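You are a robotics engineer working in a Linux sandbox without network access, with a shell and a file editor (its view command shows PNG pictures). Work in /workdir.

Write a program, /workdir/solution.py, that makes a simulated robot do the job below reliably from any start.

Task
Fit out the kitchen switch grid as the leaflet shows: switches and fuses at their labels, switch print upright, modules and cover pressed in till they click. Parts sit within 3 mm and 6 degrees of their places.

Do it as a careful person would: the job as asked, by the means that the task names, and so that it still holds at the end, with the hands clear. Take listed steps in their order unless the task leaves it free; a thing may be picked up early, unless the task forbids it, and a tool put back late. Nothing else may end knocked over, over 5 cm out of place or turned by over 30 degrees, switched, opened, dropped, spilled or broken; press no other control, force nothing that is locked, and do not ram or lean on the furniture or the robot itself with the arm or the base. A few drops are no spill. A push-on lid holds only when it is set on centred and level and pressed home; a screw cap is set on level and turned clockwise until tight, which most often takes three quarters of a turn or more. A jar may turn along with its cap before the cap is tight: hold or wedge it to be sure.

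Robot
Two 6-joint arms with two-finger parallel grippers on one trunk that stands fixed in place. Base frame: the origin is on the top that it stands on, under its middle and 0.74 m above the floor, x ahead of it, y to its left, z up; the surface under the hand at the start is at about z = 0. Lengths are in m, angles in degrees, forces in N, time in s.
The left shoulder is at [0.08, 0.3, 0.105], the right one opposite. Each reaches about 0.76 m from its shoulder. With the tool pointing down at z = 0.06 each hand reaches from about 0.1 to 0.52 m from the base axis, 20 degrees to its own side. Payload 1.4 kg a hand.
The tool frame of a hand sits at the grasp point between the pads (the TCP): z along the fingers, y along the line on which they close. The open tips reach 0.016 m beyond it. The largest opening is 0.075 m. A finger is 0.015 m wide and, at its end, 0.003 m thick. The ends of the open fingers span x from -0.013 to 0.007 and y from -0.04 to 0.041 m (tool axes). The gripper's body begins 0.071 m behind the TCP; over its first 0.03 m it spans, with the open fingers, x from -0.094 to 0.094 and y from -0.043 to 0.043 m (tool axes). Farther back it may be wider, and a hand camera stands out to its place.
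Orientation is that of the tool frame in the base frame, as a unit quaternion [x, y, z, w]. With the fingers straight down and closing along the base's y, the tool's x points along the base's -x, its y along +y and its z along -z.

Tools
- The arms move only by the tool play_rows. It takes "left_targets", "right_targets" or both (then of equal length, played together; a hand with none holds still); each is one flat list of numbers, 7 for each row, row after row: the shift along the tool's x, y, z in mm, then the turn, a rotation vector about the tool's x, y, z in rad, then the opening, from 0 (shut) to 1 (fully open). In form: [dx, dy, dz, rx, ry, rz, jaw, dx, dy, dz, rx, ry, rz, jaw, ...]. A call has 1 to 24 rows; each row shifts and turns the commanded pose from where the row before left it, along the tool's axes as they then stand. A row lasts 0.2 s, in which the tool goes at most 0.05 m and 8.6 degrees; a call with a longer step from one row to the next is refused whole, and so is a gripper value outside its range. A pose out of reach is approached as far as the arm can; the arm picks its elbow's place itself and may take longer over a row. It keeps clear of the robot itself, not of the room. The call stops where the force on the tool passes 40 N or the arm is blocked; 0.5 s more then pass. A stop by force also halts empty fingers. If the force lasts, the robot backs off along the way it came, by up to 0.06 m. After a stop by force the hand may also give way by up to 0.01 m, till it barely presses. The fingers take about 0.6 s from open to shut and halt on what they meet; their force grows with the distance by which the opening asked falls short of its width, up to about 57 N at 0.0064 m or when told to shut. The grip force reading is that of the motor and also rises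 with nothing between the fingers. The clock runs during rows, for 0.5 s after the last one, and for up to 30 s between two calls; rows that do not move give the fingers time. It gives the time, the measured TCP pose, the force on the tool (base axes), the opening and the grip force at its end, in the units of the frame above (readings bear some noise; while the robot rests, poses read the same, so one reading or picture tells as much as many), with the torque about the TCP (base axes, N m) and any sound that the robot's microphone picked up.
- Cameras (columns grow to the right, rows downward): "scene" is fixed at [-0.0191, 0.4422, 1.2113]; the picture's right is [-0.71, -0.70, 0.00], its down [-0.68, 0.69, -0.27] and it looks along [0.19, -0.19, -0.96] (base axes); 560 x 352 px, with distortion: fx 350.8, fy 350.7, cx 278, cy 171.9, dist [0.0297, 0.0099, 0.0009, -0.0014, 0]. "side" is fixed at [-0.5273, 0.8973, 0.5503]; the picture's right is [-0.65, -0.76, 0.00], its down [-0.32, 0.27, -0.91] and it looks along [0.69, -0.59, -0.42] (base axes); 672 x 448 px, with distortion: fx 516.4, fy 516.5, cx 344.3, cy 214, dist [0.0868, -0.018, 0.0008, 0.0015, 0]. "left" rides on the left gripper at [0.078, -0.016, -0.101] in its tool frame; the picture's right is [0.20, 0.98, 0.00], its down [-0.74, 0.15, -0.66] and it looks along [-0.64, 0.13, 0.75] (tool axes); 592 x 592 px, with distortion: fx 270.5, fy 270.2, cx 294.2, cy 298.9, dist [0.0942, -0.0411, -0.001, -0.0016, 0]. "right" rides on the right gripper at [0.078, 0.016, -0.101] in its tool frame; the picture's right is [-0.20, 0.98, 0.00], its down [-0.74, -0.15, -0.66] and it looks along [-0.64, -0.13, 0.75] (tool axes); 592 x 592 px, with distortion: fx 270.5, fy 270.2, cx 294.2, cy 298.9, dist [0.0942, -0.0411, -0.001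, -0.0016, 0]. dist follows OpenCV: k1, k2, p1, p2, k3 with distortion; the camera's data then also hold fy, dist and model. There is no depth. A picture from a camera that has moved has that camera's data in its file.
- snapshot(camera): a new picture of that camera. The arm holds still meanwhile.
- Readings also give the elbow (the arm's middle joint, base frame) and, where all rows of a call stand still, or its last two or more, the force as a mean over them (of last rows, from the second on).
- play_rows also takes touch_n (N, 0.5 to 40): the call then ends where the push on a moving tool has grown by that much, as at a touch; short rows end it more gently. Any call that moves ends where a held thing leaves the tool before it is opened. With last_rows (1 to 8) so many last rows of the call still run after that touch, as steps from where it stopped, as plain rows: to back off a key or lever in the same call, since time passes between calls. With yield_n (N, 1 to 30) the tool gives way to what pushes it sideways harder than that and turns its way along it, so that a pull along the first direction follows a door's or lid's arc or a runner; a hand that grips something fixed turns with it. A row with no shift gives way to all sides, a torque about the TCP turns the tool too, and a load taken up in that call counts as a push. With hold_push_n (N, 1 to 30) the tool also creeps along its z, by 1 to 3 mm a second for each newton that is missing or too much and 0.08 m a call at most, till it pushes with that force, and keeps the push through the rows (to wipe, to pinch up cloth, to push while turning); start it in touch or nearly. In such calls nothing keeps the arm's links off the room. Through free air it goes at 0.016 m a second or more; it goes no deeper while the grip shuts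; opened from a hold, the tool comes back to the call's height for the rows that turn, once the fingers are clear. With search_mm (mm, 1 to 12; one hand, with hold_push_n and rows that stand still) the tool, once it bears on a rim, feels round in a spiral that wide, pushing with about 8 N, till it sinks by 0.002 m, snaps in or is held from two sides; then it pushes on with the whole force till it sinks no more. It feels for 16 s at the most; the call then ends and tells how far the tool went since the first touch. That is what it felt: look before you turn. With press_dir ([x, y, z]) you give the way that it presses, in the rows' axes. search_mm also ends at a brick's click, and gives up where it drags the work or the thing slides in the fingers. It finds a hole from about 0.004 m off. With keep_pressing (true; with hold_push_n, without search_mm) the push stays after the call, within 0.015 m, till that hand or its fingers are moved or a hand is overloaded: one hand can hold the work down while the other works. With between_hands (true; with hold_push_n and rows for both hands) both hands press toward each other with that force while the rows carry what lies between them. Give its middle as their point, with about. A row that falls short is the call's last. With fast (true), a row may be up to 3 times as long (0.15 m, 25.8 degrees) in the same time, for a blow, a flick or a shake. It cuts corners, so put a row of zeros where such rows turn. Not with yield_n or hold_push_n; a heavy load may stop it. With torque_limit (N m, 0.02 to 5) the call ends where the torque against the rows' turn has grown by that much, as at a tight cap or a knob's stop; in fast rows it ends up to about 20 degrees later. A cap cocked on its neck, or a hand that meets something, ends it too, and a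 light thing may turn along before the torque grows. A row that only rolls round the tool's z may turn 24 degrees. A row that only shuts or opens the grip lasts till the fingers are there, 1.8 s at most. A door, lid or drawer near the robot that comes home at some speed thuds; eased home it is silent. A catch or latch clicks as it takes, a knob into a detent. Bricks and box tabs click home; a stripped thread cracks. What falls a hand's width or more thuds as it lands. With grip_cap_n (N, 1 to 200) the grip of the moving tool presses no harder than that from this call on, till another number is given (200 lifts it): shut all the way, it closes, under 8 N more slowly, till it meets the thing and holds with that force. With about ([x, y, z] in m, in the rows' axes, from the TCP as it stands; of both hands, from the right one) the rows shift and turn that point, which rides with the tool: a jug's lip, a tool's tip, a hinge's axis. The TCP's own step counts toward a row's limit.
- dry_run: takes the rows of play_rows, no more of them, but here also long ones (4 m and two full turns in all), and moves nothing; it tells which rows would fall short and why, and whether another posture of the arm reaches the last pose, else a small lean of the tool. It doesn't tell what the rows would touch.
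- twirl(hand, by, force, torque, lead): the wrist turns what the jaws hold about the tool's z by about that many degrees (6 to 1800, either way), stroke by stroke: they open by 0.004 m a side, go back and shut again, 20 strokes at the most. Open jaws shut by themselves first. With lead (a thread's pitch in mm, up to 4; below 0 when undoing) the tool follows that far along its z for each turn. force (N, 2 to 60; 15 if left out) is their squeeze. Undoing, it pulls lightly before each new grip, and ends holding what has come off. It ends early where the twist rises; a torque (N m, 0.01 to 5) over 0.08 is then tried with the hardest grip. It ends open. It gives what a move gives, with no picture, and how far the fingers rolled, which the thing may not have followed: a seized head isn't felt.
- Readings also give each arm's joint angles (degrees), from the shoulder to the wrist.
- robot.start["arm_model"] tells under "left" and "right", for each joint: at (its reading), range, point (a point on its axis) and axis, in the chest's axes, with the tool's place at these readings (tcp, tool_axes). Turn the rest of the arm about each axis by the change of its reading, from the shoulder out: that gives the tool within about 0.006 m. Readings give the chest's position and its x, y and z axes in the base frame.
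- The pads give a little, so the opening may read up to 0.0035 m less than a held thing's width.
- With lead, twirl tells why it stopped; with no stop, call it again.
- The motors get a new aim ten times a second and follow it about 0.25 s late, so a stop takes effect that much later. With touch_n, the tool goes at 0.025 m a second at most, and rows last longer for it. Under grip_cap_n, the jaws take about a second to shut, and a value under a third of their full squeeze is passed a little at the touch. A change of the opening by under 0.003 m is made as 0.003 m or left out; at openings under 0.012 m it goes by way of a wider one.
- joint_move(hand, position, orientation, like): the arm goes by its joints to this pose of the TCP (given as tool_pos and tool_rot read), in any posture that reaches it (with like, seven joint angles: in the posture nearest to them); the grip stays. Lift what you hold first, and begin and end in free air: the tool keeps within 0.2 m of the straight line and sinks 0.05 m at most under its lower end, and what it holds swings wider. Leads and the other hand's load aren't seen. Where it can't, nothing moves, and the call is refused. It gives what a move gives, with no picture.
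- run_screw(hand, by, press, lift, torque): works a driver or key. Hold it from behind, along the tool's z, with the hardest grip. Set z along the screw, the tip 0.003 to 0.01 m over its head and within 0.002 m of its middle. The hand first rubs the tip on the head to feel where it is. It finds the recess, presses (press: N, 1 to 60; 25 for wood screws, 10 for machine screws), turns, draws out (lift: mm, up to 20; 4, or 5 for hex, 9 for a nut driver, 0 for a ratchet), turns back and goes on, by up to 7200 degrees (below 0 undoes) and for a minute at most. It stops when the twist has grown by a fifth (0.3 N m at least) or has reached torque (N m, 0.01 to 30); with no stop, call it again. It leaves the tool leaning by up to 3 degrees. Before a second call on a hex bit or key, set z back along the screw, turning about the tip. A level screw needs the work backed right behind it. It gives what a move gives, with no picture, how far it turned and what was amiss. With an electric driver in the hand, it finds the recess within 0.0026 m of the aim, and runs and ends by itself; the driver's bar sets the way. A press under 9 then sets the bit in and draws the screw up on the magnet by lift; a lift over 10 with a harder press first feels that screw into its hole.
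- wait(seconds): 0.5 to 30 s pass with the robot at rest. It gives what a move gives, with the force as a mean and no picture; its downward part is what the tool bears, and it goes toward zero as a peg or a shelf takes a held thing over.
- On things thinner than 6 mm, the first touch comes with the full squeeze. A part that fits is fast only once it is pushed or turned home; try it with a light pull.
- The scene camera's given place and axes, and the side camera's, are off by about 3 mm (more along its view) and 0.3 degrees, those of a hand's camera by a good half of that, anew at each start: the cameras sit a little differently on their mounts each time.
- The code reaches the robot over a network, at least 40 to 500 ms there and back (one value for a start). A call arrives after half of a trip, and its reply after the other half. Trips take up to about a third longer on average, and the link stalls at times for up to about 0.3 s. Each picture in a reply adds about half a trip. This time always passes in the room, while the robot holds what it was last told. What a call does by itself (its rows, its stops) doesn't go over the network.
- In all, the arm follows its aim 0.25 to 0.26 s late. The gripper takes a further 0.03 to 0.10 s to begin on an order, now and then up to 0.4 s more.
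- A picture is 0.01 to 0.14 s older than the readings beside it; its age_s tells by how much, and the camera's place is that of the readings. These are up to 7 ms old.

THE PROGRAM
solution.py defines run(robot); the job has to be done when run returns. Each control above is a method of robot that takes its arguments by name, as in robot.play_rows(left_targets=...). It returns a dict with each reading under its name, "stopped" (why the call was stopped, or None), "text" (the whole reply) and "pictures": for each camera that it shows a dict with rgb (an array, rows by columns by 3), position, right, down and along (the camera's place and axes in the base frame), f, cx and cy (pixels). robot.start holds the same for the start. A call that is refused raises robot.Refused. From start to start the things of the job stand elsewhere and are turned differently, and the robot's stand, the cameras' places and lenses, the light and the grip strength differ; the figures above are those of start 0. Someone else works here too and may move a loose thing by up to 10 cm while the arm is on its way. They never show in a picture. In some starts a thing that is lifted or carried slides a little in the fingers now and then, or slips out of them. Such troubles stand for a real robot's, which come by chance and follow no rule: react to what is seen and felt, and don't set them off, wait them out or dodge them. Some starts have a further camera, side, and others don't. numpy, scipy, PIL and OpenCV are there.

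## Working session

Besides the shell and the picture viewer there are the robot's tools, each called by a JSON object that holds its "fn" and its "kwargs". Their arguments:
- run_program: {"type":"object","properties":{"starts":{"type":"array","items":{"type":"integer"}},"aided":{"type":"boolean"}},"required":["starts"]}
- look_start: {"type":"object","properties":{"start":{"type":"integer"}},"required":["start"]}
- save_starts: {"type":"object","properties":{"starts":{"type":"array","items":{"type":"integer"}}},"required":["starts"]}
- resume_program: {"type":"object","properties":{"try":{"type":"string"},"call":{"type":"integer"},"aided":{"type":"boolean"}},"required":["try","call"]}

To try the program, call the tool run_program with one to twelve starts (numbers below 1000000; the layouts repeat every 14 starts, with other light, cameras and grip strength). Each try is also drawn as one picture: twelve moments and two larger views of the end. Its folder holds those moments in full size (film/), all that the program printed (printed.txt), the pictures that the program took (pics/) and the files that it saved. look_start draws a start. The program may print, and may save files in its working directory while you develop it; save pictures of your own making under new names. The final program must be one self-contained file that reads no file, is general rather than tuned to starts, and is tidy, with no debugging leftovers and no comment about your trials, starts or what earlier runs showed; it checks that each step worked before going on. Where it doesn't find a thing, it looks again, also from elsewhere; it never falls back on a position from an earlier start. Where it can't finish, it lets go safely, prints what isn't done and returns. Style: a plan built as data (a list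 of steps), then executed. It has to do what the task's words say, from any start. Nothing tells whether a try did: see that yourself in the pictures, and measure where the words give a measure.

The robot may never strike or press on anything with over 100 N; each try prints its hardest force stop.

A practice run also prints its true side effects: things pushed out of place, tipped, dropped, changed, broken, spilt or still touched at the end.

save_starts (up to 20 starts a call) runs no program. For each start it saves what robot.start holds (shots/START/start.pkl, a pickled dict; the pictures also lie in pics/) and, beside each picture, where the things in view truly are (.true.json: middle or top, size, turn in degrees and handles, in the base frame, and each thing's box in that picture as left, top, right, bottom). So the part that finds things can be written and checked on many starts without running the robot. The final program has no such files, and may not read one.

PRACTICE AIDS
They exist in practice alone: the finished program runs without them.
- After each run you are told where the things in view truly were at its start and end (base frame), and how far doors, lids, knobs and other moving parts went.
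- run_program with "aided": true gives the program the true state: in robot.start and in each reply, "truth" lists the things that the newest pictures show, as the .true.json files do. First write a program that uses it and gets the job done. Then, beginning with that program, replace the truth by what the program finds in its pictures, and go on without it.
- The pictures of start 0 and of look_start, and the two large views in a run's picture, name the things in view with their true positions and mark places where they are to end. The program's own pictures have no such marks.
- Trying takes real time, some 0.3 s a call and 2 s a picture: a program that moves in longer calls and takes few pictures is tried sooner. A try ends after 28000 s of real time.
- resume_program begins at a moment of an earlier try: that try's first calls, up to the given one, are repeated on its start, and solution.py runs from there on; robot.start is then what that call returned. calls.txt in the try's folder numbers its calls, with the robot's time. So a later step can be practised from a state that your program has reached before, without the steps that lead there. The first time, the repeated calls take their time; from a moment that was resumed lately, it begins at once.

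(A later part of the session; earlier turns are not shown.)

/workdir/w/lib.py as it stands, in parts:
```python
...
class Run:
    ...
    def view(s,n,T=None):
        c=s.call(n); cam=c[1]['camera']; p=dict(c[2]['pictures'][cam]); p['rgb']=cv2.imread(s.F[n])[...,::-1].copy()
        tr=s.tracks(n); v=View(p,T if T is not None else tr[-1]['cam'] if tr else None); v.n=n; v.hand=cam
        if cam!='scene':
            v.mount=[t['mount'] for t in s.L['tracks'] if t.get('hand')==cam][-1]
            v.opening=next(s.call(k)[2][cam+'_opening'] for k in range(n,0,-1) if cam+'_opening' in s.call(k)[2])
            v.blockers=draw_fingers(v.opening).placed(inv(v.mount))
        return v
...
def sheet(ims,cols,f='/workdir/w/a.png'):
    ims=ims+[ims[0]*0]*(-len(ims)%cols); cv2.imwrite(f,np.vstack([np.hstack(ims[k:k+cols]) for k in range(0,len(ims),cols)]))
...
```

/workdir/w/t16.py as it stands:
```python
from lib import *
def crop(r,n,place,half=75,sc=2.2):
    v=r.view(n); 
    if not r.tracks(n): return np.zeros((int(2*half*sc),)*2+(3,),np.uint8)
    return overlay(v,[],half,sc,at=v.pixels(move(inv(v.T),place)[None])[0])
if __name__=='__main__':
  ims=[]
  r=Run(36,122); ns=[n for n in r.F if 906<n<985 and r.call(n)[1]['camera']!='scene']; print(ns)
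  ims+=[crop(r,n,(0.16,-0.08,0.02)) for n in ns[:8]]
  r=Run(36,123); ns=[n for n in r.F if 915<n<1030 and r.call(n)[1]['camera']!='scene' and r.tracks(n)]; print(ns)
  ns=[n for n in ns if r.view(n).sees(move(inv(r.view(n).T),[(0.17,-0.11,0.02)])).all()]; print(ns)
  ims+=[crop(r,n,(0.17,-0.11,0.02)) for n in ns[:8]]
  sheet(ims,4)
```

```bash
cd /workdir && cat parts/60* && cat parts/40*
```

```text
# ---------------------------------------------------------------- knowing where things are

UNMODELLED = spread(0.5, 0.5, 0.5, 0.2, 0.2, 0.2)    # of the tool's pose, beyond the joints' errors
ARM_DOUBT = np.r_[np.array([1, 1, 1, 2.2, 2.2, 2.2, 0, 0.12, 0.2, 0.4, 0.4, 0]) * DEG,
                  np.diag(spread(8, 8, 4, 0.6, 0.6, 0)) ** 0.5, np.diag(spread(1.2, 1.2, 1.5, 0.25, 0.25, 0.25)) ** 0.5]
FIRST_DOUBT = np.diag(np.r_[ARM_DOUBT, ARM_DOUBT, 0.008, 0.008, 0.001, 0, 0, 3 * DEG] ** 2)
CAMERA_DOUBT = spread(3, 2, 3, 0.1, 0.1, 0.1)        # of its seat on the hand
GOOD_FIT = 0.3
CRUISE = 0.085                                       # what a travelling hand and its load stay above
GRID_PAINT = [
    ("black", np.array([((k - 2.5) * PITCH + dx, side * y, 0) for k in range(6) for dx in (-5, 5)
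                        for side in (-1, 1) for y in (24, 34, 44)]) * MM),
    ("light", np.array([(side * x, y, 0) for side in (-1, 1) for x in (82, 96) for y in range(-60, 61, 15)]
                      + [(x, side * 62, 0) for side in (-1, 1) for x in range(-75, 76, 15)]) * MM),
    ("wood", np.array([(side * 112, y, -30) for side in (-1, 1) for y in range(-60, 61, 15)]
                      + [(x, side * 82, -30) for side in (-1, 1) for x in range(-75, 76, 15)]) * MM),
]


def paint_match(view, W):
    """How well the least well matched of the empty grid's colours shows, with the grid at W."""
    shares = []
    for colour, points in GRID_PAINT:
        seen = move(inv(view.T) @ W, points)
        seen = seen[view.sees(seen) & ~hidden(points, move(inv(W), view.T[:3, 3]), GRID.shape.solids, -0.5 * MM)]
        likeness = view.likeness(sample(view.image, view.pixels(seen)), colour).sum() if len(seen) else 0
        shares.append(likeness / (len(seen) + 8))
    return min(shares)


def gap(points, a, b):
    """Distances of the points from the line between a and b."""
    along = np.clip((points - a) @ (b - a) / ((b - a) @ (b - a)), 0, 1)
    return np.linalg.norm(points - a - np.outer(along, b - a), axis=1)


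class Bench:
    """The arms, the grid with what is fitted in it, and one filter for the arms' errors and the grid's pose."""

    def __init__(self, robot):
        self.robot = robot
        self.arms = [Arm(robot, hand) for hand in ("left", "right")]
        self.cov = FIRST_DOUBT.copy()
        self.grid, self.assembly, self.main = None, GRID.shape, None

    def other(self, arm):
        return self.arms[1 - self.arms.index(arm)]

    def scene(self, picture=None):
        """A view of the fixed camera, with the robot's own parts as blockers."""
        view = View(picture or self.robot.snapshot(camera="scene")["pictures"]["scene"])
        rods = [(0 * UP, 0.05 * UP, 0.05), (0 * UP, 0.9 * UP, 0.025)]
        for arm in self.arms:
            rods += arm.links.rods(arm.q) + [(*move(arm.tool(), [(-0.03, y, -0.07), (0.03, 0, -0.08)]), 0.05)
                                             for y in (-0.03, 0.03)]
            rods.append((arm.links.base + (-0.01, -0.08, 0), arm.links.base + (-0.01, 0.08, 0), 0.045))
        view.blockers = [rod(*r) @ view.T for r in rods]
        return view

    def measure(self, arm, view, shape, W=None, doubt=0, good=GOOD_FIT, **search):
        """Fits a shape that is expected at W (None: the grid) and learns from it. Gives the pose as this
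        arm sees it from here, or None."""
        own = slice(24 * self.arms.index(arm), 24 * self.arms.index(arm) + 24)
        H = np.zeros((6, len(self.cov)))
        if W is None:
            W, H[:, -6:] = self.grid, np.eye(6)
        H[:, own] = -adjoint(inv(W)) @ arm.error_terms(view.q)
        view.T = arm.tool(view.q) @ arm.camera
        expected = inv(view.T) @ W
        cov = H @ self.cov @ H.T + doubt + carried(UNMODELLED, inv(W) @ arm.tool(view.q))
        fit = view.track(shape, expected, cov, **search)
        if fit.score < good:
            return None
        gain = self.cov @ H.T @ np.linalg.inv(cov)
        change = gain @ untwist(inv(expected) @ fit.T)
        self.cov -= gain @ (cov - np.linalg.inv(fit.info + np.linalg.inv(cov))) @ gain.T
        self.cov[own, own] += np.diag((0.01 * ARM_DOUBT) ** 2)
        for each, errors in zip(self.arms, change[:-6].reshape(2, 24)):
            each.errors = each.errors + errors
        self.grid = self.grid @ twist(change[-6:])
        view.T = arm.tool(view.q) @ arm.camera
        return view.T @ fit.T

    def clearance(self, arm, q):
        """Roughly how far the gripper stays from the rest of the robot, with the other arm parked."""
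        balls, radii = move(arm.tool(q), GRIPPER_BALLS[:, :3]), GRIPPER_BALLS[:, 3]
        other, foot = self.other(arm), arm.links.base
        (_, shoulder, _), (_, elbow, _) = arm.links.rods(q)[:2]
        rods = [(foot + (0, 0, 0.05), shoulder, 0.032), (shoulder, elbow, 0.015), (0 * UP, 0.9 * UP, 0.064)]
        rods += [(*each.links.base + [(-0.01, -0.072, 0.013), (-0.01, 0.072, 0.013)], 0.042) for each in self.arms]
        rods += other.links.rods(other.parked)[:3]
        return min((gap(balls, a, b) - radii - r).min() for a, b, r in rods)

    def allows(self, arm, q, spare=3 * DEG, clearance=-0.015):
        """Whether the arm can take these readings with its gripper clear of the bench, the grid and the robot."""
        if q is None or (q < arm.links.low + spare).any() or (q > arm.links.high - spare).any():
            return False
        if any(np.abs(q - barred).max() < 3 * DEG for barred in arm.barred):
            return False
        body = move(arm.tool(q), GRIPPER_BODY)
        return body[:, 2].min() > 0.013 and self.room(body, 0.022) > 0.005 and self.clearance(arm, q) > clearance

    def room(self, points, heads):
        """How far the points stay from the grid, were it fitted with parts that stand so high."""
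        points = move(inv(self.grid), points)
        points[:, :2] = np.abs(points[:, :2])
        boxes = (0.1, 0.07, 0), (0.08, 0.055, heads)
        return min(np.linalg.norm(np.maximum(points - box, 0), axis=1).min() for box in boxes)

    def raised(self, arm, q):
        """Readings near q at which the hand and its load are at travelling height."""
        high = np.r_[q[0], arm.links.inverse(shift(*arm.links.base + (0.34, 0, 0.15)) @ turn(y=-8 * DEG) @ DOWN)[1:4],
                     q[4] / 2, q[5]]
        for candidate in np.linspace(q, high, 15):
            x, _, z = move(arm.tool(candidate), np.vstack([arm.outline, GRIPPER_BODY])).T
            if z.min() > CRUISE - MM and (x - z / 2).max() < BENCH[1, 0] - 0.02:    # the leaflet leans at the back
                break
        return candidate

    def lifted(self, arm, q):
        """Readings on the way straight up from q, to travelling height or as far as the arm can."""
        T, path = arm.tool(q), [q]
        rise = CRUISE - move(T, arm.outline)[:, 2].min()
        for z in np.linspace(0, rise, int(rise / 0.015) + 2)[1:] if rise > 0 else ():
            q = arm.solve(shift(z=z) @ T)
            if not self.allows(arm, q, DEG):
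                break
            path.append(q)
        return path

    def route(self, arm, goal):
        """Up, over all that lies on the bench, round the robot's column and down to the given readings."""
        if self.other(arm).busy:
            self.park(self.other(arm))
        up, down = self.lifted(arm, arm.goal), self.lifted(arm, goal)[::-1]
        start, end = up[-1], down[0]
        ways = []
        for corner in ((start + end) / 2, np.r_[end[0], start[1:]], np.r_[start[0], end[1:]]):
            way = [self.raised(arm, q) for a, b in ((start, corner), (corner, end))
                   for q in np.linspace(a, b, int(np.abs(b - a).max() / (6 * DEG)) + 2)[1:]]
            ways.append((min(0.01, *(self.clearance(arm, q) for q in way)), way))
            if ways[-1][0] == 0.01:
                break
        return up[1:] + max(ways, key=lambda option: option[0])[1] + down

    def travel(self, arm, goal):
        if goal is None:
            raise Trouble("the way leads out of reach")
        path, arm.busy = self.route(arm, goal), True
        arm.follow(path + [goal])
        if arm.adrift:
            arm.anchor()
        arm.take_stock()

    def park(self, arm):
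        arm.busy, other = False, self.other(arm)
        busy, other.busy = other.busy, False
        self.travel(arm, arm.parked)
        arm.busy, other.busy = False, busy

    def viewpoint(self, arm, place, spin=0):
        """Readings at which the hand's camera has the place in view, with the hand spun by so many degrees."""
        x, y = place[:2] - arm.links.base[:2]
        reach, bearing = np.hypot(x, y), np.arctan2(y, x)
        near = move(shift(*place), ring(0.03, 0.03, 0) + [(0, 0, 0)])
        blockers, best = draw_fingers(WIDEST).solids, (np.inf, None)
        options = itertools.product(np.arange(-0.09, 0.4, 0.03), (0, 0.04, -0.04, 0.08, -0.08), (0, 12, 24, 36))
        for cost, back, aside, lean in sorted((20 * abs(b) + 30 * abs(a) + l / 20, b, a, l) for b, a, l in options):
            T = (shift(*arm.links.base) @ turn(z=bearing) @ shift(reach - back, aside, 0.125) @ turn(y=-lean * DEG)
                 @ turn(z=spin * DEG) @ DOWN)
            if cost < best[0] and T[0, 3] < 0.46 and self.allows(arm, arm.solve(T), clearance=0.015):
                seen = move(inv(T @ arm.camera), near)
                blind = hidden(move(inv(T), near), arm.camera[:3, 3], blockers, 0)
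                blind |= (np.abs(seen[:, :2]) > seen[:, 2:]).any(1)
                best = min(best, (cost + 3 * blind.sum(), arm.solve(T)), key=lambda option: option[0])
        return best

    def look(self, arm, place, spin=0):
        goal = self.viewpoint(arm, place, spin)[1]
        if goal is None:
            return None
        arm.jaw = 1.0
        self.travel(arm, goal)
        return arm.snap()

    def grid_hints(self, view):
        """Poses that the grid may have in this view, the likeliest first."""
        thing = Thing("grid", GRID, "plain")
        poses = [match(view, thing, place, [shift(z=GRID_TOP * MM)], 1, 24)[0].W for _, place in spots(view, thing)[:6]]
        T = inv(view.T)
        poses = [view.T @ view.search(GRID.shape, T @ W, spread(8, 8, 0.1, 0.1, 0.1, 5), GRID_PAINT, (1.5, 1, 1, 1))
                 for W in poses]
        return sorted(poses, key=lambda W: -paint_match(view, W))

    def calibrate(self, arm):
        """Looks at the grid from several sides, which tells the joints' errors; the fingers tell the camera's seat."""
        if arm.calibrated:
            return
        seats, seen = [], 0
        for spin, aside in ((0, 0), (0, 0.06), (50, 0), (95, -0.02), (-50, 0), (-95, 0.02)):
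            view = self.look(arm, move(self.grid, (aside, 0.02, 0)), spin)
            if view is None:
                continue
            fingers = draw_fingers(arm.opening)
            fingers.solids, view.blockers = [], []
            fit = view.track(fingers, inv(arm.camera_as_read), CAMERA_DOUBT, blurs=(4, 3, 2, 1.5, 1, 1))
            if fit.score > 0.4:
                seats.append(untwist(fit.T @ arm.camera_as_read))
            view.blockers = draw_fingers(arm.opening).placed(fit.T)
            if seats:
                arm.camera = arm.camera_as_read @ inv(twist(np.median(seats, 0)))
            wide = dict(paint=GRID_PAINT, blurs=(8, 6, 4, 3, 2, 1.5, 1, 1), tries=800) if seen < 3 else {}
            seen += self.measure(arm, view, self.assembly, **wide) is not None
        if seen < 2 or not seats:
            raise Trouble("the grid does not show clearly")
        arm.calibrated = True

    def find_grid(self):
        """Tries the places at which the fixed camera seems to show the grid, till a hand's camera confirms one."""
        for W in self.grid_hints(self.scene(None if self.main else self.robot.start["pictures"]["scene"]))[:2]:
            self.grid, self.cov = W if np.sin(yaw_of(W)) < 0 else W @ FLIP, FIRST_DOUBT.copy()
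            self.main = min(self.arms, key=lambda arm: np.linalg.norm(arm.links.base - W[:3, 3]))
            self.main.errors = np.zeros(24)
            with suppress(Trouble):
                return self.calibrate(self.main)
        for arm in self.arms if self.main else ():
            self.park(arm)
        raise Trouble("the grid is not to be seen")


# ---------------------------------------------------------------- the things and how to find them

# pose: the tool's, in the thing's frame; cost: of fitting the thing so; askew: by how much the jaws must turn it.
Grip = namedtuple("Grip", "pose width lean cost askew", defaults=(0,))
DOWN, FLIP, OVER = turn(y=np.pi), turn(z=np.pi), turn(x=np.pi)
UP = np.array([0, 0, 1])
TIP = 0.016                                          # of the fingers, beyond the TCP
NEVER = np.inf


def block_grips(end, tips, widths, offset, fit=lambda angle, lean: NEVER):
    """Grips on one end of a module or carrier. A positive lean lowers the camera; the fingers' sloping edge
    is on the other side, so the offset moves them away from there."""
    for angle, lean in itertools.product((0, 180, 90, 270), (0, 10, -10, 20, -20, 30, -30, 40, -40, 50, -50, 60, 80)):
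        depth = tips + 6 * abs(np.sin(lean * DEG))
        tip = shift(offset * np.clip(1 - lean / 20, -1, 1.4) * MM, 0, -depth * MM)
        G = end @ turn(z=angle * DEG) @ DOWN @ tip @ turn(y=-lean * DEG) @ shift(z=-TIP)
        yield Grip(G, widths[angle % 180 > 0] * MM, lean, fit(angle, lean))


def loose_grips(form, W):
    """Grips from any side and at a slant, for a part at W in a tight spot; the jaws turn it as they shut."""
    hull = move(W, form.shape.hull)
    low, high = hull[:, 2].min(), hull[:, 2].max()
    height = move(W @ form.grips[0].pose, (0, 0, TIP))[2] if stands(W) else low + 0.3 * (high - low)
    axis = min(W[:3, 0], W[:3, 1], key=lambda axis: abs(axis[2]))
    base = shift(*move(W, form.shape.middle)[:2], height) @ turn(z=np.arctan2(axis[1], axis[0]))
    ways = ((0, 0), (0, -7), (15, 0), (-15, 0), (30, 0), (-30, 0))
    for angle, (askew, x), lean in itertools.product((0, 90, 180, 270), ways, range(-50, 51, 10)):
        tip = shift(x * MM, 0, -6 * abs(np.sin(lean * DEG)) * MM)
        T = base @ turn(z=(angle + askew) * DEG) @ DOWN @ tip @ turn(y=-lean * DEG) @ shift(z=-TIP)
        width = 2 * np.abs(move(inv(T), hull[hull[:, 2] > height])[:, 1]).max() + 3 * MM
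        yield Grip(inv(W) @ T, width, lean, NEVER, abs(askew) + 1)


def plate_grips():
    """Grips on the bar between a plate's windows and, only for bringing it nearer, on its rim."""
    bars = [(x, 0, 0, 32.4, abs(x) / 10) for x in (0, -15, 15)]
    bars += [(0, 62 * side, 0, 21, NEVER) for side in (-1, 1)]
    bars += [(90 * side, y, 90, 24, NEVER) for side in (-1, 1) for y in (-ROW, ROW)]
    for (x, y, across, width, cost), angle, lean in itertools.product(bars, (0, 180), (0, 10, -10, 20, -20, 30, -30)):
        tip = shift(x * MM, y * MM, 3 * abs(np.sin(lean * DEG)) * MM)
        G = tip @ turn(z=(across + angle) * DEG) @ DOWN @ turn(y=-lean * DEG) @ shift(z=-TIP)
        yield Grip(G, width * MM, lean, cost + abs(lean) / 10 if lean > -30 else NEVER)


def module_fit(angle, lean):
    return abs(lean) / 10 if angle % 180 == 0 and -10 <= lean <= 30 else NEVER


def carrier_fit(angle, lean):
    return abs(lean) / 10 if angle % 180 == 0 and -20 <= lean <= 30 else NEVER


MODULE_GRIPS = [*block_grips(np.eye(4), FLANGE + 3, (34.4, 23.4), 3.5, module_fit),
                *block_grips(OVER, -14, (38.2, 20.8), 3.5)]
CARRIER_GRIPS = [*block_grips(np.eye(4), STEM + 1.5, (31, 16), 2, carrier_fit), *block_grips(OVER, -16, (27.8, 9.8), 0)]


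def rocker(xs, ys):
    points = lattice(xs, ys, 37.15)
    return (points + np.outer(points[:, 1], (0, 0, 0.116))) * MM


def plate_face(z):
    return lattice(np.linspace(-90, 90, 13), (-62, 0, 62), z) * MM


def resting(shape, R):
    """The shape turned by R, lying on the bench with its middle over the origin."""
    return shift(*-move(R, shape.middle)[:2], -shape.lowest(R)) @ R


def tumbles(side, end, *over):
    """A thing's turns when it lies on a side, on an end or more or less upside down."""
    turns = [turn(y=side * DEG), turn(y=-side * DEG), turn(x=end * DEG), turn(x=-end * DEG)]
    return turns + [R @ turn(x=angle * DEG) for angle in over for R in (np.eye(4), FLIP)[:1 + (angle < 180)]]


def stands(W):
    return bool(W[2, 2] > 0.8)


# supports: the heights at which its foot stands; face: points on its top; sure: the least score of a sure fit;
# sway: the tilt from which it safely drops back onto its foot or end.
Form = namedtuple("Form", "shape supports face sure grips tumbles sway", defaults=((), (), 0))
SWITCH = Form(draw_switch(), (0,), rocker(np.linspace(-7, 7, 6), np.linspace(-11, 11, 10)), 0.25,
              MODULE_GRIPS, tumbles(84, 78, 118, 173.4), 14)
HOLDER = Form(draw_holder(), (0,), lattice((-9, 9), np.linspace(-15, 15, 12), HEAD) * MM, 0.42,
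              MODULE_GRIPS, tumbles(84, 78, 117, 180), 14)
CARRIER = Form(draw_carrier(), (8, 0), lattice(np.linspace(-6, 6, 9), np.linspace(-13, 13, 18), CAP) * MM, 0.2,
               CARRIER_GRIPS, tumbles(81, 85, 180), 7)
FRAME = Form(draw_plate(100, 71, 4), (RAILS, 0), plate_face(4), 0.3, list(plate_grips()))
COVER = Form(draw_plate(104, 74, 5), (RAILS, 0), plate_face(5), 0.3, list(plate_grips()))
GRID = Form(draw_grid(), (GRID_TOP,), None, 0.3)
POCKET = lattice((-2, 0, 2), np.linspace(-9, 9, 7), HEAD) * MM

Thing = namedtuple("Thing", "name form colour rating", defaults=(None,))
Find = namedtuple("Find", "W score colour")
BENCH = np.array([(-0.05, -0.9), (0.53, 0.9)])


def hue(thing):
    return "plain" if thing.colour in ("black", "grey", "white") else thing.colour


def rod(a, b, thickness):
    """A convex solid round the line from a to b."""
    ball = np.array([p for p in itertools.product((-1, 0, 1), repeat=3) if np.abs(p).sum() == 2]) * 0.85 * thickness
    return np.unique(ConvexHull(np.vstack([a + ball, b + ball])).equations.round(6), axis=0)


def peaks(score, size, least):
    """The local maxima of a map, the highest first: their values, their cells and their offsets from its middle."""
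    cells = zip(*np.nonzero((score == cv2.dilate(score, np.ones((size, size)))) & (score > least)))
    return [(score[cell], cell, np.r_[np.subtract(cell, np.array(score.shape) // 2)[::-1], 0])
            for cell in sorted(cells, key=lambda cell: -score[cell])]


def spots(view, thing):
    """Places on the bench where a patch of the thing's colour and size shows, each with a score."""
    size = thing.form.shape.radius
    step, z = size / 8, thing.form.supports[0] * MM + thing.form.shape.top * 0.75
    centre = np.r_[BENCH.mean(0), z]
    flat, seen = view.plan(centre, np.ptp(BENCH, axis=0) / 2 + size, step)
    like = view.likeness(flat, thing.colour) * seen
    core = cv2.GaussianBlur(like, (0, 0), 3.2) / (cv2.GaussianBlur(np.float32(seen), (0, 0), 3.2) + 0.15)
    angles = np.arange(12) * np.pi / 6
    surround = [np.roll(core, (round(13 * np.sin(a)), round(13 * np.cos(a))), (0, 1)) for a in angles]
    score = core - 1.5 * np.sort(surround, 0)[:9].mean(0)
    found = [(value, centre + offset * step) for value, _, offset in peaks(score, 9, 0.15)]
    return [(value, place) for value, place in found if (place[:2] > BENCH[0]).all() and (place[:2] < BENCH[1]).all()]


def prints(view, text, centre, half, step=0.7 * MM):
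    """Poses on the level plane through a point at which a rating's print shows, the clearest first."""
    flat, seen = view.plan(centre, half, step)
    ink = cv2.morphologyEx(np.log(flat[..., 2] + 25), cv2.MORPH_TOPHAT, np.ones((7, 7))) * seen
    size, best, best_yaw = 18, 0, 0
    for yaw in np.arange(36) * 10 * DEG:
        pattern = np.zeros((4 * (2 * size + 1),) * 2, np.uint8)
        strokes = [(move(turn(z=yaw), stroke)[:, :2] / step * 4 + 4 * size + 1.5).round().astype(np.int32)
                   for stroke in draw_rating(text)]
        cv2.polylines(pattern, strokes, False, 255, 7)
        pattern = cv2.resize(np.float32(pattern), None, fx=0.25, fy=0.25, interpolation=cv2.INTER_AREA)
        score = cv2.matchTemplate(ink, cv2.GaussianBlur(pattern, (0, 0), 0.8), cv2.TM_CCOEFF_NORMED)
        best, best_yaw = np.maximum(best, score), np.where(score > best, yaw, best_yaw)
    best *= (cv2.blur(ink, (21, 21)) > 0.02)[size:-size, size:-size]
    return [shift(*centre + offset * step) @ turn(z=best_yaw[cell]) for _, cell, offset in peaks(best, 45, 0.66)]


def stencil(view, shape, W, centre, step, half):
    """What a plan of the view holds if the shape stands at W: its outline against a rim round it, and its edges."""
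    eye = view.T[:3, 3]

    def flatten(points):
        rays = move(W, points) - eye
        return (eye + rays * (centre[2] - eye[2]) / rays[:, 2:] - centre)[:, :2] / step + half

    inside = np.zeros((2 * half + 1,) * 2, np.uint8)
    for corners in shape.corners:
        cv2.fillConvexPoly(inside, cv2.convexHull((flatten(corners) * 8).round().astype(np.int32)), 1, shift=3)
    rim = cv2.dilate(inside, np.ones((7, 7))) - inside
    out = np.zeros(inside.shape + (3,), np.float32)
    out[..., 0] = inside / max(inside.sum(), 1) - rim / max(rim.sum(), 1)
    index = np.flatnonzero(~hidden(shape.points, move(inv(W), eye), shape.solids, -0.15 * MM))
    uv, weights = flatten(shape.points[index]), shape.weights[index]
    code = edge_code(flatten(shape.points[index] + shape.steps[index]) - uv) * (weights / weights.sum())[:, None]
    column, row = np.clip(uv.round().astype(int), 0, 2 * half).T
    np.add.at(out[..., 1:], (row, column), code)
    return out


def match(view, thing, place, rests, keep, turns=18):
    """Rough poses of the thing near a place, best first: so many for each of the ways in which it may rest."""
    shape = thing.form.shape
    size = shape.radius
    step, eye = size / 22, view.T[:3, 3]
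    slant = min(np.linalg.norm((eye - place)[:2]) / (eye - place)[2], 3)
    half, margin = round((size + slant * shape.top) / step) + 5, round(0.75 * size / step)
    flat, seen = view.plan(place, (half + margin) * step, step)
    evidence = np.dstack([view.likeness(flat, hue(thing)) - 0.4, edge_field(flat, 1.1)]) * seen[..., None]
    finds = []
    for rest in rests:
        tried = []
        for yaw in np.arange(turns) * np.pi / turns:
            W = shift(*place[:2]) @ turn(z=yaw - np.pi) @ rest
            pattern = stencil(view, shape, W, place, step, half)
            _, score, _, (u, v) = cv2.minMaxLoc(cv2.matchTemplate(evidence, pattern, cv2.TM_CCORR))
            colour = (evidence[v:v + 2 * half + 1, u:u + 2 * half + 1, 0] * pattern[..., 0]).sum()
            tried.append(Find(shift((u - margin) * step, (v - margin) * step) @ W, score, colour))
        finds += sorted(tried, key=lambda find: -find.score)[:keep]
    return sorted(finds, key=lambda find: -find.score)
```

```bash
cd /workdir && cat src/harness.py && cat parts/20*
```

```text
"""Development wrapper: logs, overlays, checkpoints."""
import sys,pickle,json,time,traceback,io,os,numpy as np,cv2
import sol
from sol import *
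np.set_printoptions(precision=2,suppress=True,linewidth=200)
CFG=json.load(open('/workdir/cfg.json'))
class Rec:
    def __init__(s,robot): s._r=robot; s.start=robot.start; s.Refused=robot.Refused; s.calls=[]; s.n=0; s.t=0; s.truth=None
    def __getattr__(s,name):
        def f(**k):
            s.n+=1
            try: r=getattr(s._r,name)(**k)
            except s._r.Refused as e: s.calls.append((name,k,('refused',str(e)))); log('REFUSED',name,e); raise
            s.t=r.get('t',s.t); s.truth=r.get('truth',s.truth)
            c=dict(r); c['pictures']={a:{x:y for x,y in p.items() if x!='rgb'} for a,p in r.get('pictures',{}).items()}
            s.calls.append((name,k,c))
            if r.get('stopped'): log('STOPPED',r['stopped'])
            return r
        return f
REC=None; OUT=open('log.txt','w'); TRACKS=[]
def log(*a):
    print(f'[{REC.n if REC else 0}]',*[round(float(x),4) if isinstance(x,(float,np.floating)) else x for x in a],file=OUT,flush=True)
sol.log=log
_init=View.__init__
def init(s,*a,**k): _init(s,*a,**k); s.n=REC.n if REC else 0
View.__init__=init
_track=View.track
def track(s,shape,T,cov,*a,**k):
    f=_track(s,shape,T,cov,*a,**k); i=s.shown(shape,f.T)
    TRACKS.append(dict(n=s.n,T0=T,cov=cov,T=f.T,info=f.info,score=f.score,uv=s.pixels(move(f.T,shape.points[i])).astype(np.float32),npts=len(shape.points),q=getattr(s,'q',None),cam=s.T)); return f
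View.track=track
_measure=Bench.measure
def measure(s,arm,view,shape,W=None,*a,**k):
    W0=s.grid if W is None else W; r=_measure(s,arm,view,shape,W,*a,**k); t=TRACKS[-1]; t.update(hand=arm.hand,grid=W is None,ok=r is not None,mount=arm.camera)
    log('  measure','grid' if W is None else 'part',view.n,round(t['score'],2),untwist(inv(t['T0'])@t['T'])/(MM,MM,MM,DEG,DEG,DEG),'' if r is None or W is None else ('at',r[:3,3]*1000,round(yaw_of(r)/DEG,1)))
    return r
Bench.measure=measure
class P(pickle.Pickler):
    def persistent_id(s,o):
        if o is REC: return 'robot'
        for n in ('SWITCH','HOLDER','CARRIER','FRAME','COVER','GRID'):
            if o is getattr(sol,n): return n
class U(pickle.Unpickler):
    def persistent_load(s,i): return REC if i=='robot' else getattr(sol,i)
import resource
T0=time.time(); STATE=dict(picks=0,armed=None)
def step(job,st):
    k=[x.words for stage in PLAN for x in stage].index(st.words)
    if CFG.get('ck',1): P(open(f'ck{k:02d}_{REC.n}.pkl','wb')).dump((job,k,REC.n))
    if job.grid is not None: log('errors',*[a.errors/np.r_[[DEG]*12,sol.U,sol.U] for a in job.arms if a.calibrated],'grid',job.grid[:3,3]*1000,round(yaw_of(job.grid)/DEG,1))
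    log('=== step',k,'t',REC.t,'real',round(time.time()-T0),'MB',resource.getrusage(0).ru_maxrss//1024,st.words)
    STATE['k']=k
    if k>=CFG.get('until',99): raise KeyboardInterrupt
log.step=step
_pick=Handler.pick
def pick(job,thing,W,take,stop=None):
    """Practice only: lets chosen parts fall on the way, to exercise the recovery."""
    _pick(job,thing,W,take,stop); k=STATE['k']
    rng=np.random.default_rng(int(W[0,3]*1e6)%10000+k)
    if k not in STATE.setdefault('dropped',set()):
        STATE['dropped'].add(k)
        if k in CFG.get('drop',()) or rng.random()<CFG.get('p_drop',0): STATE['armed']=int(rng.integers(*CFG.get('rows',(3,9)))),job
Handler.pick=pick
_play=Arm.play
def play(arm,aims):
    if not STATE['armed'] or len(aims)<6: return _play(arm,aims)
    (n,job),STATE['armed']=STATE['armed'],None; rows=[]; last=arm.aim
    for aim in aims:
        distance,angle=apart(arm.links.forward(last),arm.links.forward(aim))
        count=int(max(distance/0.035,angle/(6.5*DEG),np.abs(aim-last).max()/(7*DEG)))+1
        qs=np.linspace(last,aim,count+1); rows+=list(zip(arm.rows(qs),qs[1:])); last=aim
    if CFG.get('on_grid'):
        on=[i for i,(r,q) in enumerate(rows) if job.on_grid(arm.tool(q)[:3,3]) and move(arm.tool(q),arm.outline)[:,2].min()>CRUISE-.003]
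        if on: n=on[n%len(on)]+2
    rows=rows[:min(n,len(rows)-2)]; jaw=(arm.opening+0.012)/WIDEST
    R=[r for r,q in rows]; R[-1][6]=jaw; R+=[np.r_[np.zeros(6),jaw]]*2+[np.zeros(7)]*4
    for i in range(0,len(R),24): arm.read(REC.play_rows(**arm.targets(R[i:i+24])))
    arm.aim,arm.goal,arm.slack,arm.adrift=rows[-1][1],arm.q,np.zeros(6),True
    log('PRACTICE DROP',STATE['k'],n,arm.tool()[:3,3]*1000,'in grid frame',move(inv(job.grid),arm.tool()[:3,3])*1000); raise Trouble('dropped for practice')
Arm.play=play
def run(robot):
    global REC
    REC=Rec(robot)
    if CFG.get('resume'):
        job,first,REC.n=U(open(CFG['resume'],'rb')).load(); Job.__init__=lambda s,r: s.__dict__.update(job.__dict__)
    try:
        if CFG.get('script'):
            exec(open(CFG['script']).read(),dict(globals(),job=sol.Job(REC),robot=REC)); return
        if CFG.get('steps'):
            names=[x.words for stage in PLAN for x in stage]; sol.PLAN=[[x for x in stage if names.index(x.words) in CFG['steps']] for stage in PLAN]
        sol.run(REC)
    except KeyboardInterrupt: pass
    except Exception: log(traceback.format_exc()); print(traceback.format_exc()[-600:])
    finally:
        log('end t',REC.t,'real',round(time.time()-T0),'cpu',round(time.process_time()))
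        pickle.dump(dict(n0=REC.n-len(REC.calls),calls=REC.calls,tracks=TRACKS,start={k:v for k,v in robot.start.items()}),open('log.pkl','wb'))
# ---------------------------------------------------------------- drawings of the things (mm)

def ring(a, b, z, x=0, y=0):
    return [(x - a, y - b, z), (x + a, y - b, z), (x + a, y + b, z), (x - a, y + b, z)]


def lattice(xs, ys, z=0):
    return np.stack(np.meshgrid(xs, ys, z), -1).reshape(-1, 3)


class Shape:
    """Convex solids, which hide what lies behind them, and short pieces of the edges that show."""

    def __init__(self):
        self.corners, self.solids = [], []
        self.points, self.steps, self.weights = np.zeros((0, 3)), np.zeros((0, 3)), np.zeros(0)

    def line(self, a, b, weight=1.0, piece=3.0):
        a, b = np.array(a, float), np.array(b, float)
        n = max(1, round(np.linalg.norm(b - a) / piece))
        self.points = np.vstack([self.points, (a + np.outer((np.arange(n) + 0.5) / n, b - a)) * MM])
        self.steps = np.vstack([self.steps, np.tile((b - a) * MM / n, (n, 1))])
        self.weights = np.r_[self.weights, [weight] * n]

    def loop(self, points, weight=1.0):
        for a, b in zip(points, points[1:] + points[:1]):
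            self.line(a, b, weight)

    def solid(self, points):
        points = np.array(points, float) * MM
        self.corners.append(points)
        self.solids.append(np.unique(ConvexHull(points).equations.round(7), axis=0))

    def block(self, low, top, weights=(1, 1, 1)):
        """A solid between two rings; weights are those of its lower, upright and upper edges."""
        self.solid(low + top)
        if weights[0]:
            self.loop(low, weights[0])
        for a, b in zip(low, top) if weights[1] else ():
            self.line(a, b, weights[1])
        if weights[2]:
            self.loop(top, weights[2])

    def plus(self, other, T, weight=1.0):
        both = Shape()
        both.corners = self.corners + [move(T, c) for c in other.corners]
        both.solids = self.solids + other.placed(T)
        both.points = np.vstack([self.points, move(T, other.points)])
        both.steps = np.vstack([self.steps, other.steps @ T[:3, :3].T])
        both.weights = np.r_[self.weights, other.weights * weight]
        return both

    def placed(self, T):
        return [planes @ inv(T) for planes in self.solids]

    @cached_property
    def hull(self):
        return np.vstack(self.corners)

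    @cached_property
    def middle(self):
        return (self.hull.min(0) + self.hull.max(0)) / 2

    @cached_property
    def radius(self):
        return np.linalg.norm(np.ptp(self.hull[:, :2], axis=0)) / 2

    @cached_property
    def top(self):
        return self.hull[:, 2].max()

    def lowest(self, W):
        return move(W, self.hull)[:, 2].min()


PITCH, ROW = 26, 34                  # the grid's slots
GRID_TOP = 44                        # over the bench
BODY, FLANGE, HEAD = 20, 22.5, 34    # heights on a module
STEM, CAP = 20, 29.2                 # heights on a fuse carrier
RAILS, TRAY = 16, 17                 # on which frame and cover lie, and in which the carriers stand


def draw_fingers(opening):
    s = Shape()
    for side in (1, -1):
        def at(*points):
            return [(x, side * (y + opening / 2 / MM), z) for x, y, z in points]
        tip = at((5.9, 0, 16), (5.9, 3, 16), (-6.4, 3, 15.3), (-6.4, 0, 15.3))
        knee = at((6.2, 1, -11.3), (6.2, 7.7, -11.3), (-28.6, 7.7, -11.3), (-28.6, 1, -11.3))
        root = at((6.8, 2.6, -58), (6.8, 26.5, -58), (-67.5, 26.5, -58), (-67.5, 2.6, -58))
        back, belly = at((6.5, 18.5, -38), (-52.5, 2.1, -40))
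        s.solid(tip + knee)
        s.solid(knee + root)
        s.line(tip[0], tip[1], 3, piece=1.5)
        for a, b in ((tip[0], tip[3]), (tip[1], knee[1]), (knee[1], back), (tip[3], belly)):
            s.line(a, b, piece=1.5)
    s.solid(ring(40, 90, -56, -25) + ring(40, 90, -150, -25))
    return s


def draw_grid():
    """Origin in the middle of the top; x runs along the rows as the labels read, y towards the switches."""
    s = Shape()
    half_x, half_y, slot_x, slot_y, lead, deep = 100, 70, 10.93, 19.4, 1.12, 1.66
    for a, b in zip(ring(half_x, half_y, 0), ring(half_x, half_y, -30)):
        s.line(a, b, 0.5)
    s.loop(ring(half_x, half_y, 0))
    s.loop(ring(half_x, half_y, -30), 0.2)
    s.solid(ring(half_x, half_y, -3) + ring(half_x, half_y, -30))
    columns = (np.arange(6) - 2.5) * PITCH
    xs = [-half_x] + [x + d for x in columns for d in (-slot_x, slot_x)] + [half_x]
    ys = [-half_y] + [y + d for y in (-ROW, ROW) for d in (-slot_y, slot_y)] + [half_y]
    walls = [(x0, x1, -half_y, half_y) for x0, x1 in zip(xs[::2], xs[1::2])]
    walls += [(-half_x, half_x, y0, y1) for y0, y1 in zip(ys[::2], ys[1::2])]
    for x0, x1, y0, y1 in walls:
        a, b, x, y = (x1 - x0) / 2, (y1 - y0) / 2, (x0 + x1) / 2, (y0 + y1) / 2
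        s.solid(ring(a - lead, b - lead, 0, x, y) + ring(a, b, -deep, x, y) + ring(a, b, -30, x, y))
    for x in columns:
        for y in (-ROW, ROW):
            s.loop(ring(slot_x, slot_y, -deep, x, y), 0.7)
            s.loop(ring(slot_x + lead, slot_y + lead, 0, x, y), 0.3)
        s.loop(ring(12.06, 5.05, 0.25, x, 5.45))
    s.line((-78, -10.5, 0.25), (78, -10.5, 0.25))
    for side in (-1, 1):
        s.line((78 * side, -10.5, 0.25), (78 * side, 0, 0.25))
        for y in (-ROW, ROW):
            s.loop([(89 * side + 4 * np.cos(a), y + 4 * np.sin(a), 0) for a in np.arange(8) * np.pi / 4])
    return s


def draw_module():
    s = Shape()
    s.block(ring(10.4, 19.1, 0), ring(10.4, 19.1, BODY), (1, 1, 0))
    s.block(ring(12.45, 23, BODY), ring(12.45, 23, FLANGE))
    return s


def draw_switch():
    """The rocker's raised, printed half lies towards y."""
    s = draw_module()
    s.block(ring(11.7, 17.2, FLANGE), ring(11.7, 17.2, HEAD - 1.3), (0.2, 1, 0.6))
    s.block(ring(11.7, 17.2, HEAD - 1.3), ring(10.4, 15.9, HEAD), (0, 0, 0.6))
    s.block(ring(9.4, 14.2, HEAD), ring(9.4, 14.2, 35.5)[:2] + ring(9.4, 14.2, 38.8)[2:], (0.2, 1, 1))
    return s


def draw_holder():
    s = draw_module()
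    s.block(ring(11.7, 17.2, FLANGE), ring(11.7, 17.2, HEAD), (0.2, 1, 1))
    s.solids.pop()
    s.solid(ring(11.7, 17.2, FLANGE) + ring(11.7, 17.2, HEAD - 2))
    for side in (-1, 1):
        s.solid(ring(2.65, 17.2, HEAD, 9.05 * side) + ring(3.15, 17.2, HEAD - 1.4, 8.55 * side))
        s.solid(ring(11.7, 1.05, HEAD, 0, 16.15 * side) + ring(11.7, 1.7, HEAD - 1.4, 0, 15.5 * side))
    s.loop(ring(5.4, 13.8, HEAD - 1.4))
    s.loop(ring(6.4, 15.1, HEAD), 0.5)
    return s


def draw_carrier():
    s = Shape()
    s.block(ring(4.85, 13.58, 0), ring(4.85, 13.58, STEM), (1, 1, 0))
    s.block(ring(7.62, 15.3, STEM), ring(7.62, 15.3, CAP))
    for x in (-4.85, 4.85):
        s.loop([(x, -12.5, 3.5), (x, 12.5, 3.5), (x, 12.5, 9.9), (x, -12.5, 9.9)])
        for y in (-7.12, 7.12):
            s.line((x, y, 3.5), (x, y, 9.9))
    return s


# Each letter's advance and strokes, in hundredths of the type size.
LETTERS = {
    "1": (56, [(9, 52), (30, 65), (30, 5)], [(8, 5), (51, 5)]),
    "3": (56, [(10, 53), (17, 63), (28, 65), (40, 61), (42, 50), (35, 39), (23, 36), (37, 33), (45, 22), (41, 9),
               (28, 4), (15, 7), (9, 19)]),
    "5": (56, [(47, 64), (16, 64), (13, 35), (22, 41), (33, 41), (44, 33), (46, 20), (40, 8), (27, 4), (16, 7),
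               (10, 17)]),
    "A": (72, [(9, 2), (36, 66), (63, 2)], [(18, 23), (54, 23)]),
    " ": (24,),
}


def draw_rating(text):
    """The strokes of the print on a fuse carrier's cap, along its y."""
    starts = np.cumsum([0] + [LETTERS[letter][0] for letter in text])
    size = min(0.133, 22.6 / starts[-1]) * MM
    return [np.array([(35 - y, x + start - starts[-1] / 2, 0) for x, y in stroke]) * size
            for letter, start in zip(text, starts) for stroke in LETTERS[letter][1:]]


def draw_plate(half_x, half_y, thick):
    s = Shape()
    window_x, window_y = 77.8, 17.8
    for a, b, y in ((half_x, half_y, 0), (window_x, window_y, ROW), (window_x, window_y, -ROW)):
        s.loop(ring(a, b, thick, 0, y))
        s.loop(ring(a, b, 0, 0, y), 0.7)
    bars = [(half_x, ROW - window_y, 0, 0)]
    for side in (-1, 1):
        bars.append((half_x, (half_y - ROW - window_y) / 2, 0, side * (half_y + ROW + window_y) / 2))
        bars.append(((half_x - window_x) / 2, half_y, side * (half_x + window_x) / 2, 0))
    for a, b, x, y in bars:
        s.solid(ring(a, b, 0, x, y) + ring(a, b, thick, x, y))
    return s
```

```bash
cd /workdir/w && cat > t17.py <<'E'
from lib import *
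from t16 import crop
r=Run(36,123)
ims=[]
for n in (920,998,1000,1002,1006,1036,1046,1102):
    v=r.view(n)
    im=cv2.resize(v.rgb[::-1,::-1,::-1].copy(),(444,444),interpolation=cv2.INTER_AREA); cv2.putText(im,str(n),(3,16),0,.6,(0,255,255),1)
    ims.append(im)
sheet(ims,3)
E
python t17.py; cat ../parts/30*
```

```text
# ---------------------------------------------------------------- seeing

# Ranges of log brightness, red over green and green over blue, each relative to the bench's wood.
COLOURS = {
    "wood": ((-1.3, 0.5), (-0.06, 0.08), (-0.08, 0.14)),
    "red": ((-1.8, 0.4), (0.42, 2.0), (-0.35, 0.25)),
    "brown": ((-1.7, 0.1), (0.12, 0.38), (-0.15, 0.35)),
    "yellow": ((-1.4, 0.5), (-0.15, 0.25), (0.45, 2.5)),
    "green": ((-1.8, 0.3), (-1.3, -0.33), (-0.15, 0.6)),
    "blue": ((-1.8, 0.3), (-0.9, -0.18), (-1.3, -0.44)),
    "black": ((-3.0, -0.7), (-0.24, -0.03), (-0.38, -0.1)),
    "grey": ((-1.1, 0.05), (-0.24, -0.06), (-0.36, -0.14)),
    "white": ((-0.45, 1.2), (-0.24, -0.06), (-0.36, -0.13)),
    "light": ((-0.9, 1.2), (-0.24, -0.05), (-0.38, -0.12)),
    "plain": ((-3.0, 1.2), (-0.24, -0.05), (-0.38, -0.12)),
}
COLOUR_FADE = np.array([0.15, 0.04, 0.04], np.float32)

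# score: the share of the edges that match; evidence: their amount, less a little for those that do not.
Fit = namedtuple("Fit", "T info score evidence")


def sample(image, uv):
    flat = uv.reshape(-1, 2).astype(np.float32)
    padded = np.vstack([flat, np.zeros((-len(flat) % 1024, 2), np.float32)]).reshape(-1, 1024, 2)
    out = cv2.remap(image, padded, None, cv2.INTER_LINEAR, borderMode=cv2.BORDER_REPLICATE)
    return out.reshape((-1,) + image.shape[2:])[:len(flat)].reshape(uv.shape[:-1] + image.shape[2:])


def hidden(points, eye, solids, grow):
    """Which points have one of the solids, grown by so much, between them and the eye."""
    out = np.zeros(len(points), bool)
    for planes in solids:
        a = planes[:, :3] @ points.T + (planes[:, 3:] - grow)
        b = planes[:, :3] @ eye[:, None] + (planes[:, 3:] - grow)
        cut = a / np.where(a == b, 1, a - b)
        enter = np.where((a > 0) & (b <= 0), cut, 0).max(0)
        leave = np.where((a <= 0) & (b > 0), cut, 1).min(0)
        out |= (enter < leave) & ~((a > 0) & (b > 0)).any(0)
    return out


def edge_field(image, blur):
    """Per pixel, how clearly an edge runs there, as the cosine and sine of twice its normal's angle."""
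    soft = cv2.GaussianBlur(image, (0, 0), blur)
    gain = blur / 8 / (4 + 0.05 * soft.mean(2, keepdims=True))
    gx, gy = cv2.Sobel(soft, -1, 1, 0) * gain, cv2.Sobel(soft, -1, 0, 1) * gain
    xx, xy, yy = (gx * gx).sum(2), (gx * gy).sum(2), (gy * gy).sum(2)
    return np.stack([xx - yy, 2 * xy], -1) / (xx + yy + 0.5)[..., None]


def edge_code(along):
    """What edge_field reads on an edge that runs this way."""
    x, y = along[..., 0], along[..., 1]
    return np.stack([y * y - x * x, -2 * x * y], -1) / (x * x + y * y + 1e-12)[..., None]


def camera_pose(picture):
    axes = np.array([picture["right"], picture["down"], picture["along"]]).T
    return pose(Rotation.from_matrix(axes).as_matrix(), picture["position"])


class View:
    """A picture, the camera's pose T and the solids (in the camera's frame) that stand in its way."""

    def __init__(self, picture, T=None, blockers=()):
        self.rgb = np.asarray(picture["rgb"])
        self.focal = np.array([picture["f"], picture.get("fy", picture["f"])])
        self.centre = np.array([picture["cx"], picture["cy"]])
        self.dist = picture.get("dist", (0,) * 5)
        self.T = camera_pose(picture) if T is None else T
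        self.blockers = list(blockers)

    @property
    @lru_cache(3)
    def image(self):
        return cv2.GaussianBlur(self.rgb.astype(np.float32), (0, 0), 0.6)

    @cached_property
    def wood(self):
        points = move(inv(self.T), lattice(np.linspace(0.03, 0.5, 40), np.linspace(-0.8, 0.8, 120)))
        points = points[self.sees(points)]
        points = points[np.argsort(np.linalg.norm(points, axis=1))[:1500]]
        tones = self.tones(sample(self.image, self.pixels(points)), 0) if len(points) else np.zeros((0, 3))
        tones = tones[(tones[:, 2] > 0.2) & (tones[:, 2] < 0.6) & (tones[:, 1] < 0.36)]
        if len(tones) < 10:
            return np.array([4.8, 0.19, 0.33], np.float32)
        return np.r_[np.percentile(tones[:, 0], 65), np.median(tones[:, 1:], 0)].astype(np.float32)

    def tones(self, rgb, reference=None):
        log = np.log(rgb + 8)
        tones = np.stack([log.mean(-1), log[..., 0] - log[..., 1], log[..., 1] - log[..., 2]], -1)
        return tones - (self.wood if reference is None else reference)

    def likeness(self, rgb, colour):
        low, high = np.array(COLOURS[colour], np.float32).T
        tones = self.tones(rgb)
        if high[2] < 0:
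            high = high - np.clip(tones[..., :1], 0, 0.3) * np.float32((0, 0, 0.35))    # glare bleaches the wood
        return np.exp(-0.5 * (((tones - np.clip(tones, low, high)) / COLOUR_FADE) ** 2).sum(-1))

    @lru_cache(16)
    def field(self, colour, blur):
        """The blurred likeness to a colour or, for None, the edge field."""
        if colour is None:
            return edge_field(self.image, blur)
        return cv2.GaussianBlur(self.likeness(self.image, colour), (0, 0), blur)

    def pixels(self, points):
        x, y = (np.clip(points[..., k] / np.maximum(points[..., 2], 1e-3), -1.4, 1.4) for k in (0, 1))
        k1, k2, p1, p2, k3 = self.dist
        r2 = x * x + y * y
        g = 1 + r2 * (k1 + r2 * (k2 + r2 * k3))
        return np.stack([x * g + 2 * p1 * x * y + p2 * (r2 + 2 * x * x),
                         y * g + p1 * (r2 + 2 * y * y) + 2 * p2 * x * y], -1) * self.focal + self.centre

    def sees(self, points):
        uv = self.pixels(points)
        seen = (points[:, 2] > 0.02) & (uv > 3).all(1) & (uv < np.array(self.rgb.shape[1::-1]) - 4).all(1)
        seen[seen] = ~hidden(points[seen], np.zeros(3), self.blockers, 0.3 * MM)
        return seen

    def shown(self, shape, T):
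        """The numbers of the edge pieces that show when the shape stands at T in the camera's frame."""
        index = np.flatnonzero(self.sees(move(T, shape.points)) & (shape.weights > 0))
        return index[~hidden(shape.points[index], inv(T)[:3, 3], shape.solids, -0.15 * MM)]

    def tones_at(self, points):
        return self.tones(sample(self.image, self.pixels(points)))

    def outline(self, shape, T, grow=0):
        """The pixels that the shape covers at T, with so many more or fewer all round."""
        inside = np.zeros(self.rgb.shape[:2], np.uint8)
        for corners in shape.corners:
            hull = cv2.convexHull((self.pixels(move(T, corners)) * 8).round().astype(np.int32))
            cv2.fillConvexPoly(inside, hull, 1, shift=3)
        return (cv2.dilate if grow > 0 else cv2.erode)(inside, np.ones((2 * abs(grow) + 1,) * 2))

    def stands_out(self, shape, T, colour):
        """How much more of the colour shows within the shape's outline than round it."""
        like = self.field(colour, 0.5)
        rim = self.outline(shape, T, 4) - self.outline(shape, T, 1)
        return cv2.mean(like, self.outline(shape, T, -1))[0] - cv2.mean(like, rim)[0]

    def drift(self, earlier, mask, reach=20):
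        """By how many pixels the edges under a mask have moved since an earlier view."""
        pattern = (earlier.field(None, 1) * mask[..., None])[reach:-reach, reach:-reach]
        score = cv2.resize(cv2.matchTemplate(self.field(None, 1), pattern, cv2.TM_CCORR), None, fx=5, fy=5,
                           interpolation=cv2.INTER_CUBIC)
        return np.linalg.norm(np.array(cv2.minMaxLoc(score)[3]) - len(score) // 2) / 5

    def edges_near(self, uv, along, reach):
        """Normals of the given edge pieces, and offsets and strengths of the picture's edges along them."""
        normal = along[:, ::-1] * (-1, 1) / (np.linalg.norm(along, axis=1, keepdims=True) + 1e-9)
        offsets = np.arange(-reach - 1, reach + 1.01, 0.5)
        spots = (uv[:, None, None] + offsets[:, None, None] * normal[:, None, None]
                 + np.linspace(-0.4, 0.4, 5)[:, None] * along[:, None, None])
        profile = sample(self.image, spots).mean(2)
        slope = np.linalg.norm(profile[:, 2:] - profile[:, :-2], axis=2) / np.sqrt(3)
        before, here, after = slope[:, :-2], slope[:, 1:-1], slope[:, 2:]
        strength = np.maximum(here - 0.8, 0) / (1.5 + 0.03 * profile[:, 2:-2].mean(2))
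        strength *= (here > before) & (here >= after)
        offsets = offsets[2:-2] + 0.25 * (before - after) / np.minimum(before - 2 * here + after, -1e-6)
        best = np.argsort(-strength, axis=1)[:, :4]
        strength = np.take_along_axis(strength, best, 1)
        return normal, np.where(strength > 0, np.take_along_axis(offsets, best, 1), 0), strength / (1 + strength)

    def refine(self, shape, T, prior, cov, stages=((4, 1.5), (2.5, 0.8), (2, 0.5))):
        """Fits the shape's edges to the picture from T on, given a prior pose and its covariance."""
        stiffness = np.linalg.inv(cov)
        for reach, sigma in stages:
            index = self.shown(shape, T)
            if len(index) < 12:
                return Fit(prior, np.zeros((6, 6)), 0.0, 0.0)
            points, steps = shape.points[index], shape.steps[index]
            uv = self.pixels(move(T, points))
            along = self.pixels(move(T, points + steps / 2)) - self.pixels(move(T, points - steps / 2))
            normal, offsets, strength = self.edges_near(uv, along, reach)
            weights = shape.weights[index] * np.minimum(1, np.linalg.norm(along, axis=1) / 5)
            J = np.stack([((self.pixels(move(T @ twist(d), points)) - uv) * normal).sum(1) / 1e-5
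                          for d in np.eye(6) * 1e-5], 1)
            x, gone = np.zeros(6), untwist(inv(prior) @ T)
            for _ in range(6):
                share = strength * np.exp(-0.5 * ((offsets - (J @ x)[:, None]) / sigma) ** 2)
                share *= (weights / (4 * sigma ** 2) / (share.sum(1) + 0.15))[:, None]
                info = J.T @ (J * share.sum(1)[:, None])
                x = np.linalg.solve(info + stiffness, J.T @ (share * offsets).sum(1) - stiffness @ gone)
            T = T @ twist(x)
        matched = (strength * np.exp(-0.5 * ((offsets - (J @ x)[:, None]) / 0.7) ** 2)).max(1)
        return Fit(T, info, matched @ weights / (weights.sum() + 1e-9), (matched - 0.15) @ weights)

    def search(self, shape, T, cov, paint=(), blurs=(3, 2, 1.5, 1, 1), tries=400):
        """Random search, coarse to fine, for the pose near T at which edges and paint match best."""
        index = self.shown(shape, T)
        if len(index) < 12:
            return T
        index = index[np.linspace(0, len(index) - 1, min(200, len(index))).astype(int)]
        points, steps, weights = shape.points[index], shape.steps[index], shape.weights[index]
        paint = [(colour, spots[self.sees(move(T, spots))]) for colour, spots in paint]
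        random, mean = np.random.default_rng(0), np.zeros(6)
        for k, blur in enumerate(blurs):
            x = random.multivariate_normal(mean, cov, tries * (1 if k else 3), method="eigh")
            x[0] = mean
            R = (T[:3, :3] @ Rotation.from_rotvec(x[:, 3:]).as_matrix()).transpose(0, 2, 1)
            origin = move(T, x[:, :3])[:, None]
            uv = self.pixels(points @ R + origin)
            code = edge_code(self.pixels((points + steps) @ R + origin) - uv)
            score = (sample(self.field(None, blur), uv) * code).sum(-1) @ weights / weights.sum()
            for colour, spots in paint:
                if len(spots):
                    score += sample(self.field(colour, blur), self.pixels(spots @ R + origin)).mean(1) / 3
            order = np.argsort(-score)
            mean, cov = x[order[:10]].mean(0), 0.25 * cov + 0.8 * np.cov(x[order[:tries // 20]].T)
        return T @ twist(mean)

    def track(self, shape, T, cov, paint=(), **search):
        """The better of two fits: one from T itself and one from where a search leads."""
        starts = (T, self.search(shape, T, cov, paint, **search))
        return max((self.refine(shape, start, T, cov) for start in starts), key=lambda fit: fit.score)

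    def plan(self, middle, half, step, layer=None):
        """The picture, or a layer of it, laid flat on the level plane through a point (rows along y), and where
        it is seen."""
        xs, ys = (np.arange(-round(h / step), round(h / step) + 1) * step for h in np.broadcast_to(half, 2))
        points = move(inv(self.T), lattice(xs, ys) + middle)
        flat = sample(self.image if layer is None else layer, self.pixels(points).reshape(len(ys), len(xs), 2))
        return flat, self.sees(points).reshape(flat.shape[:2])
```

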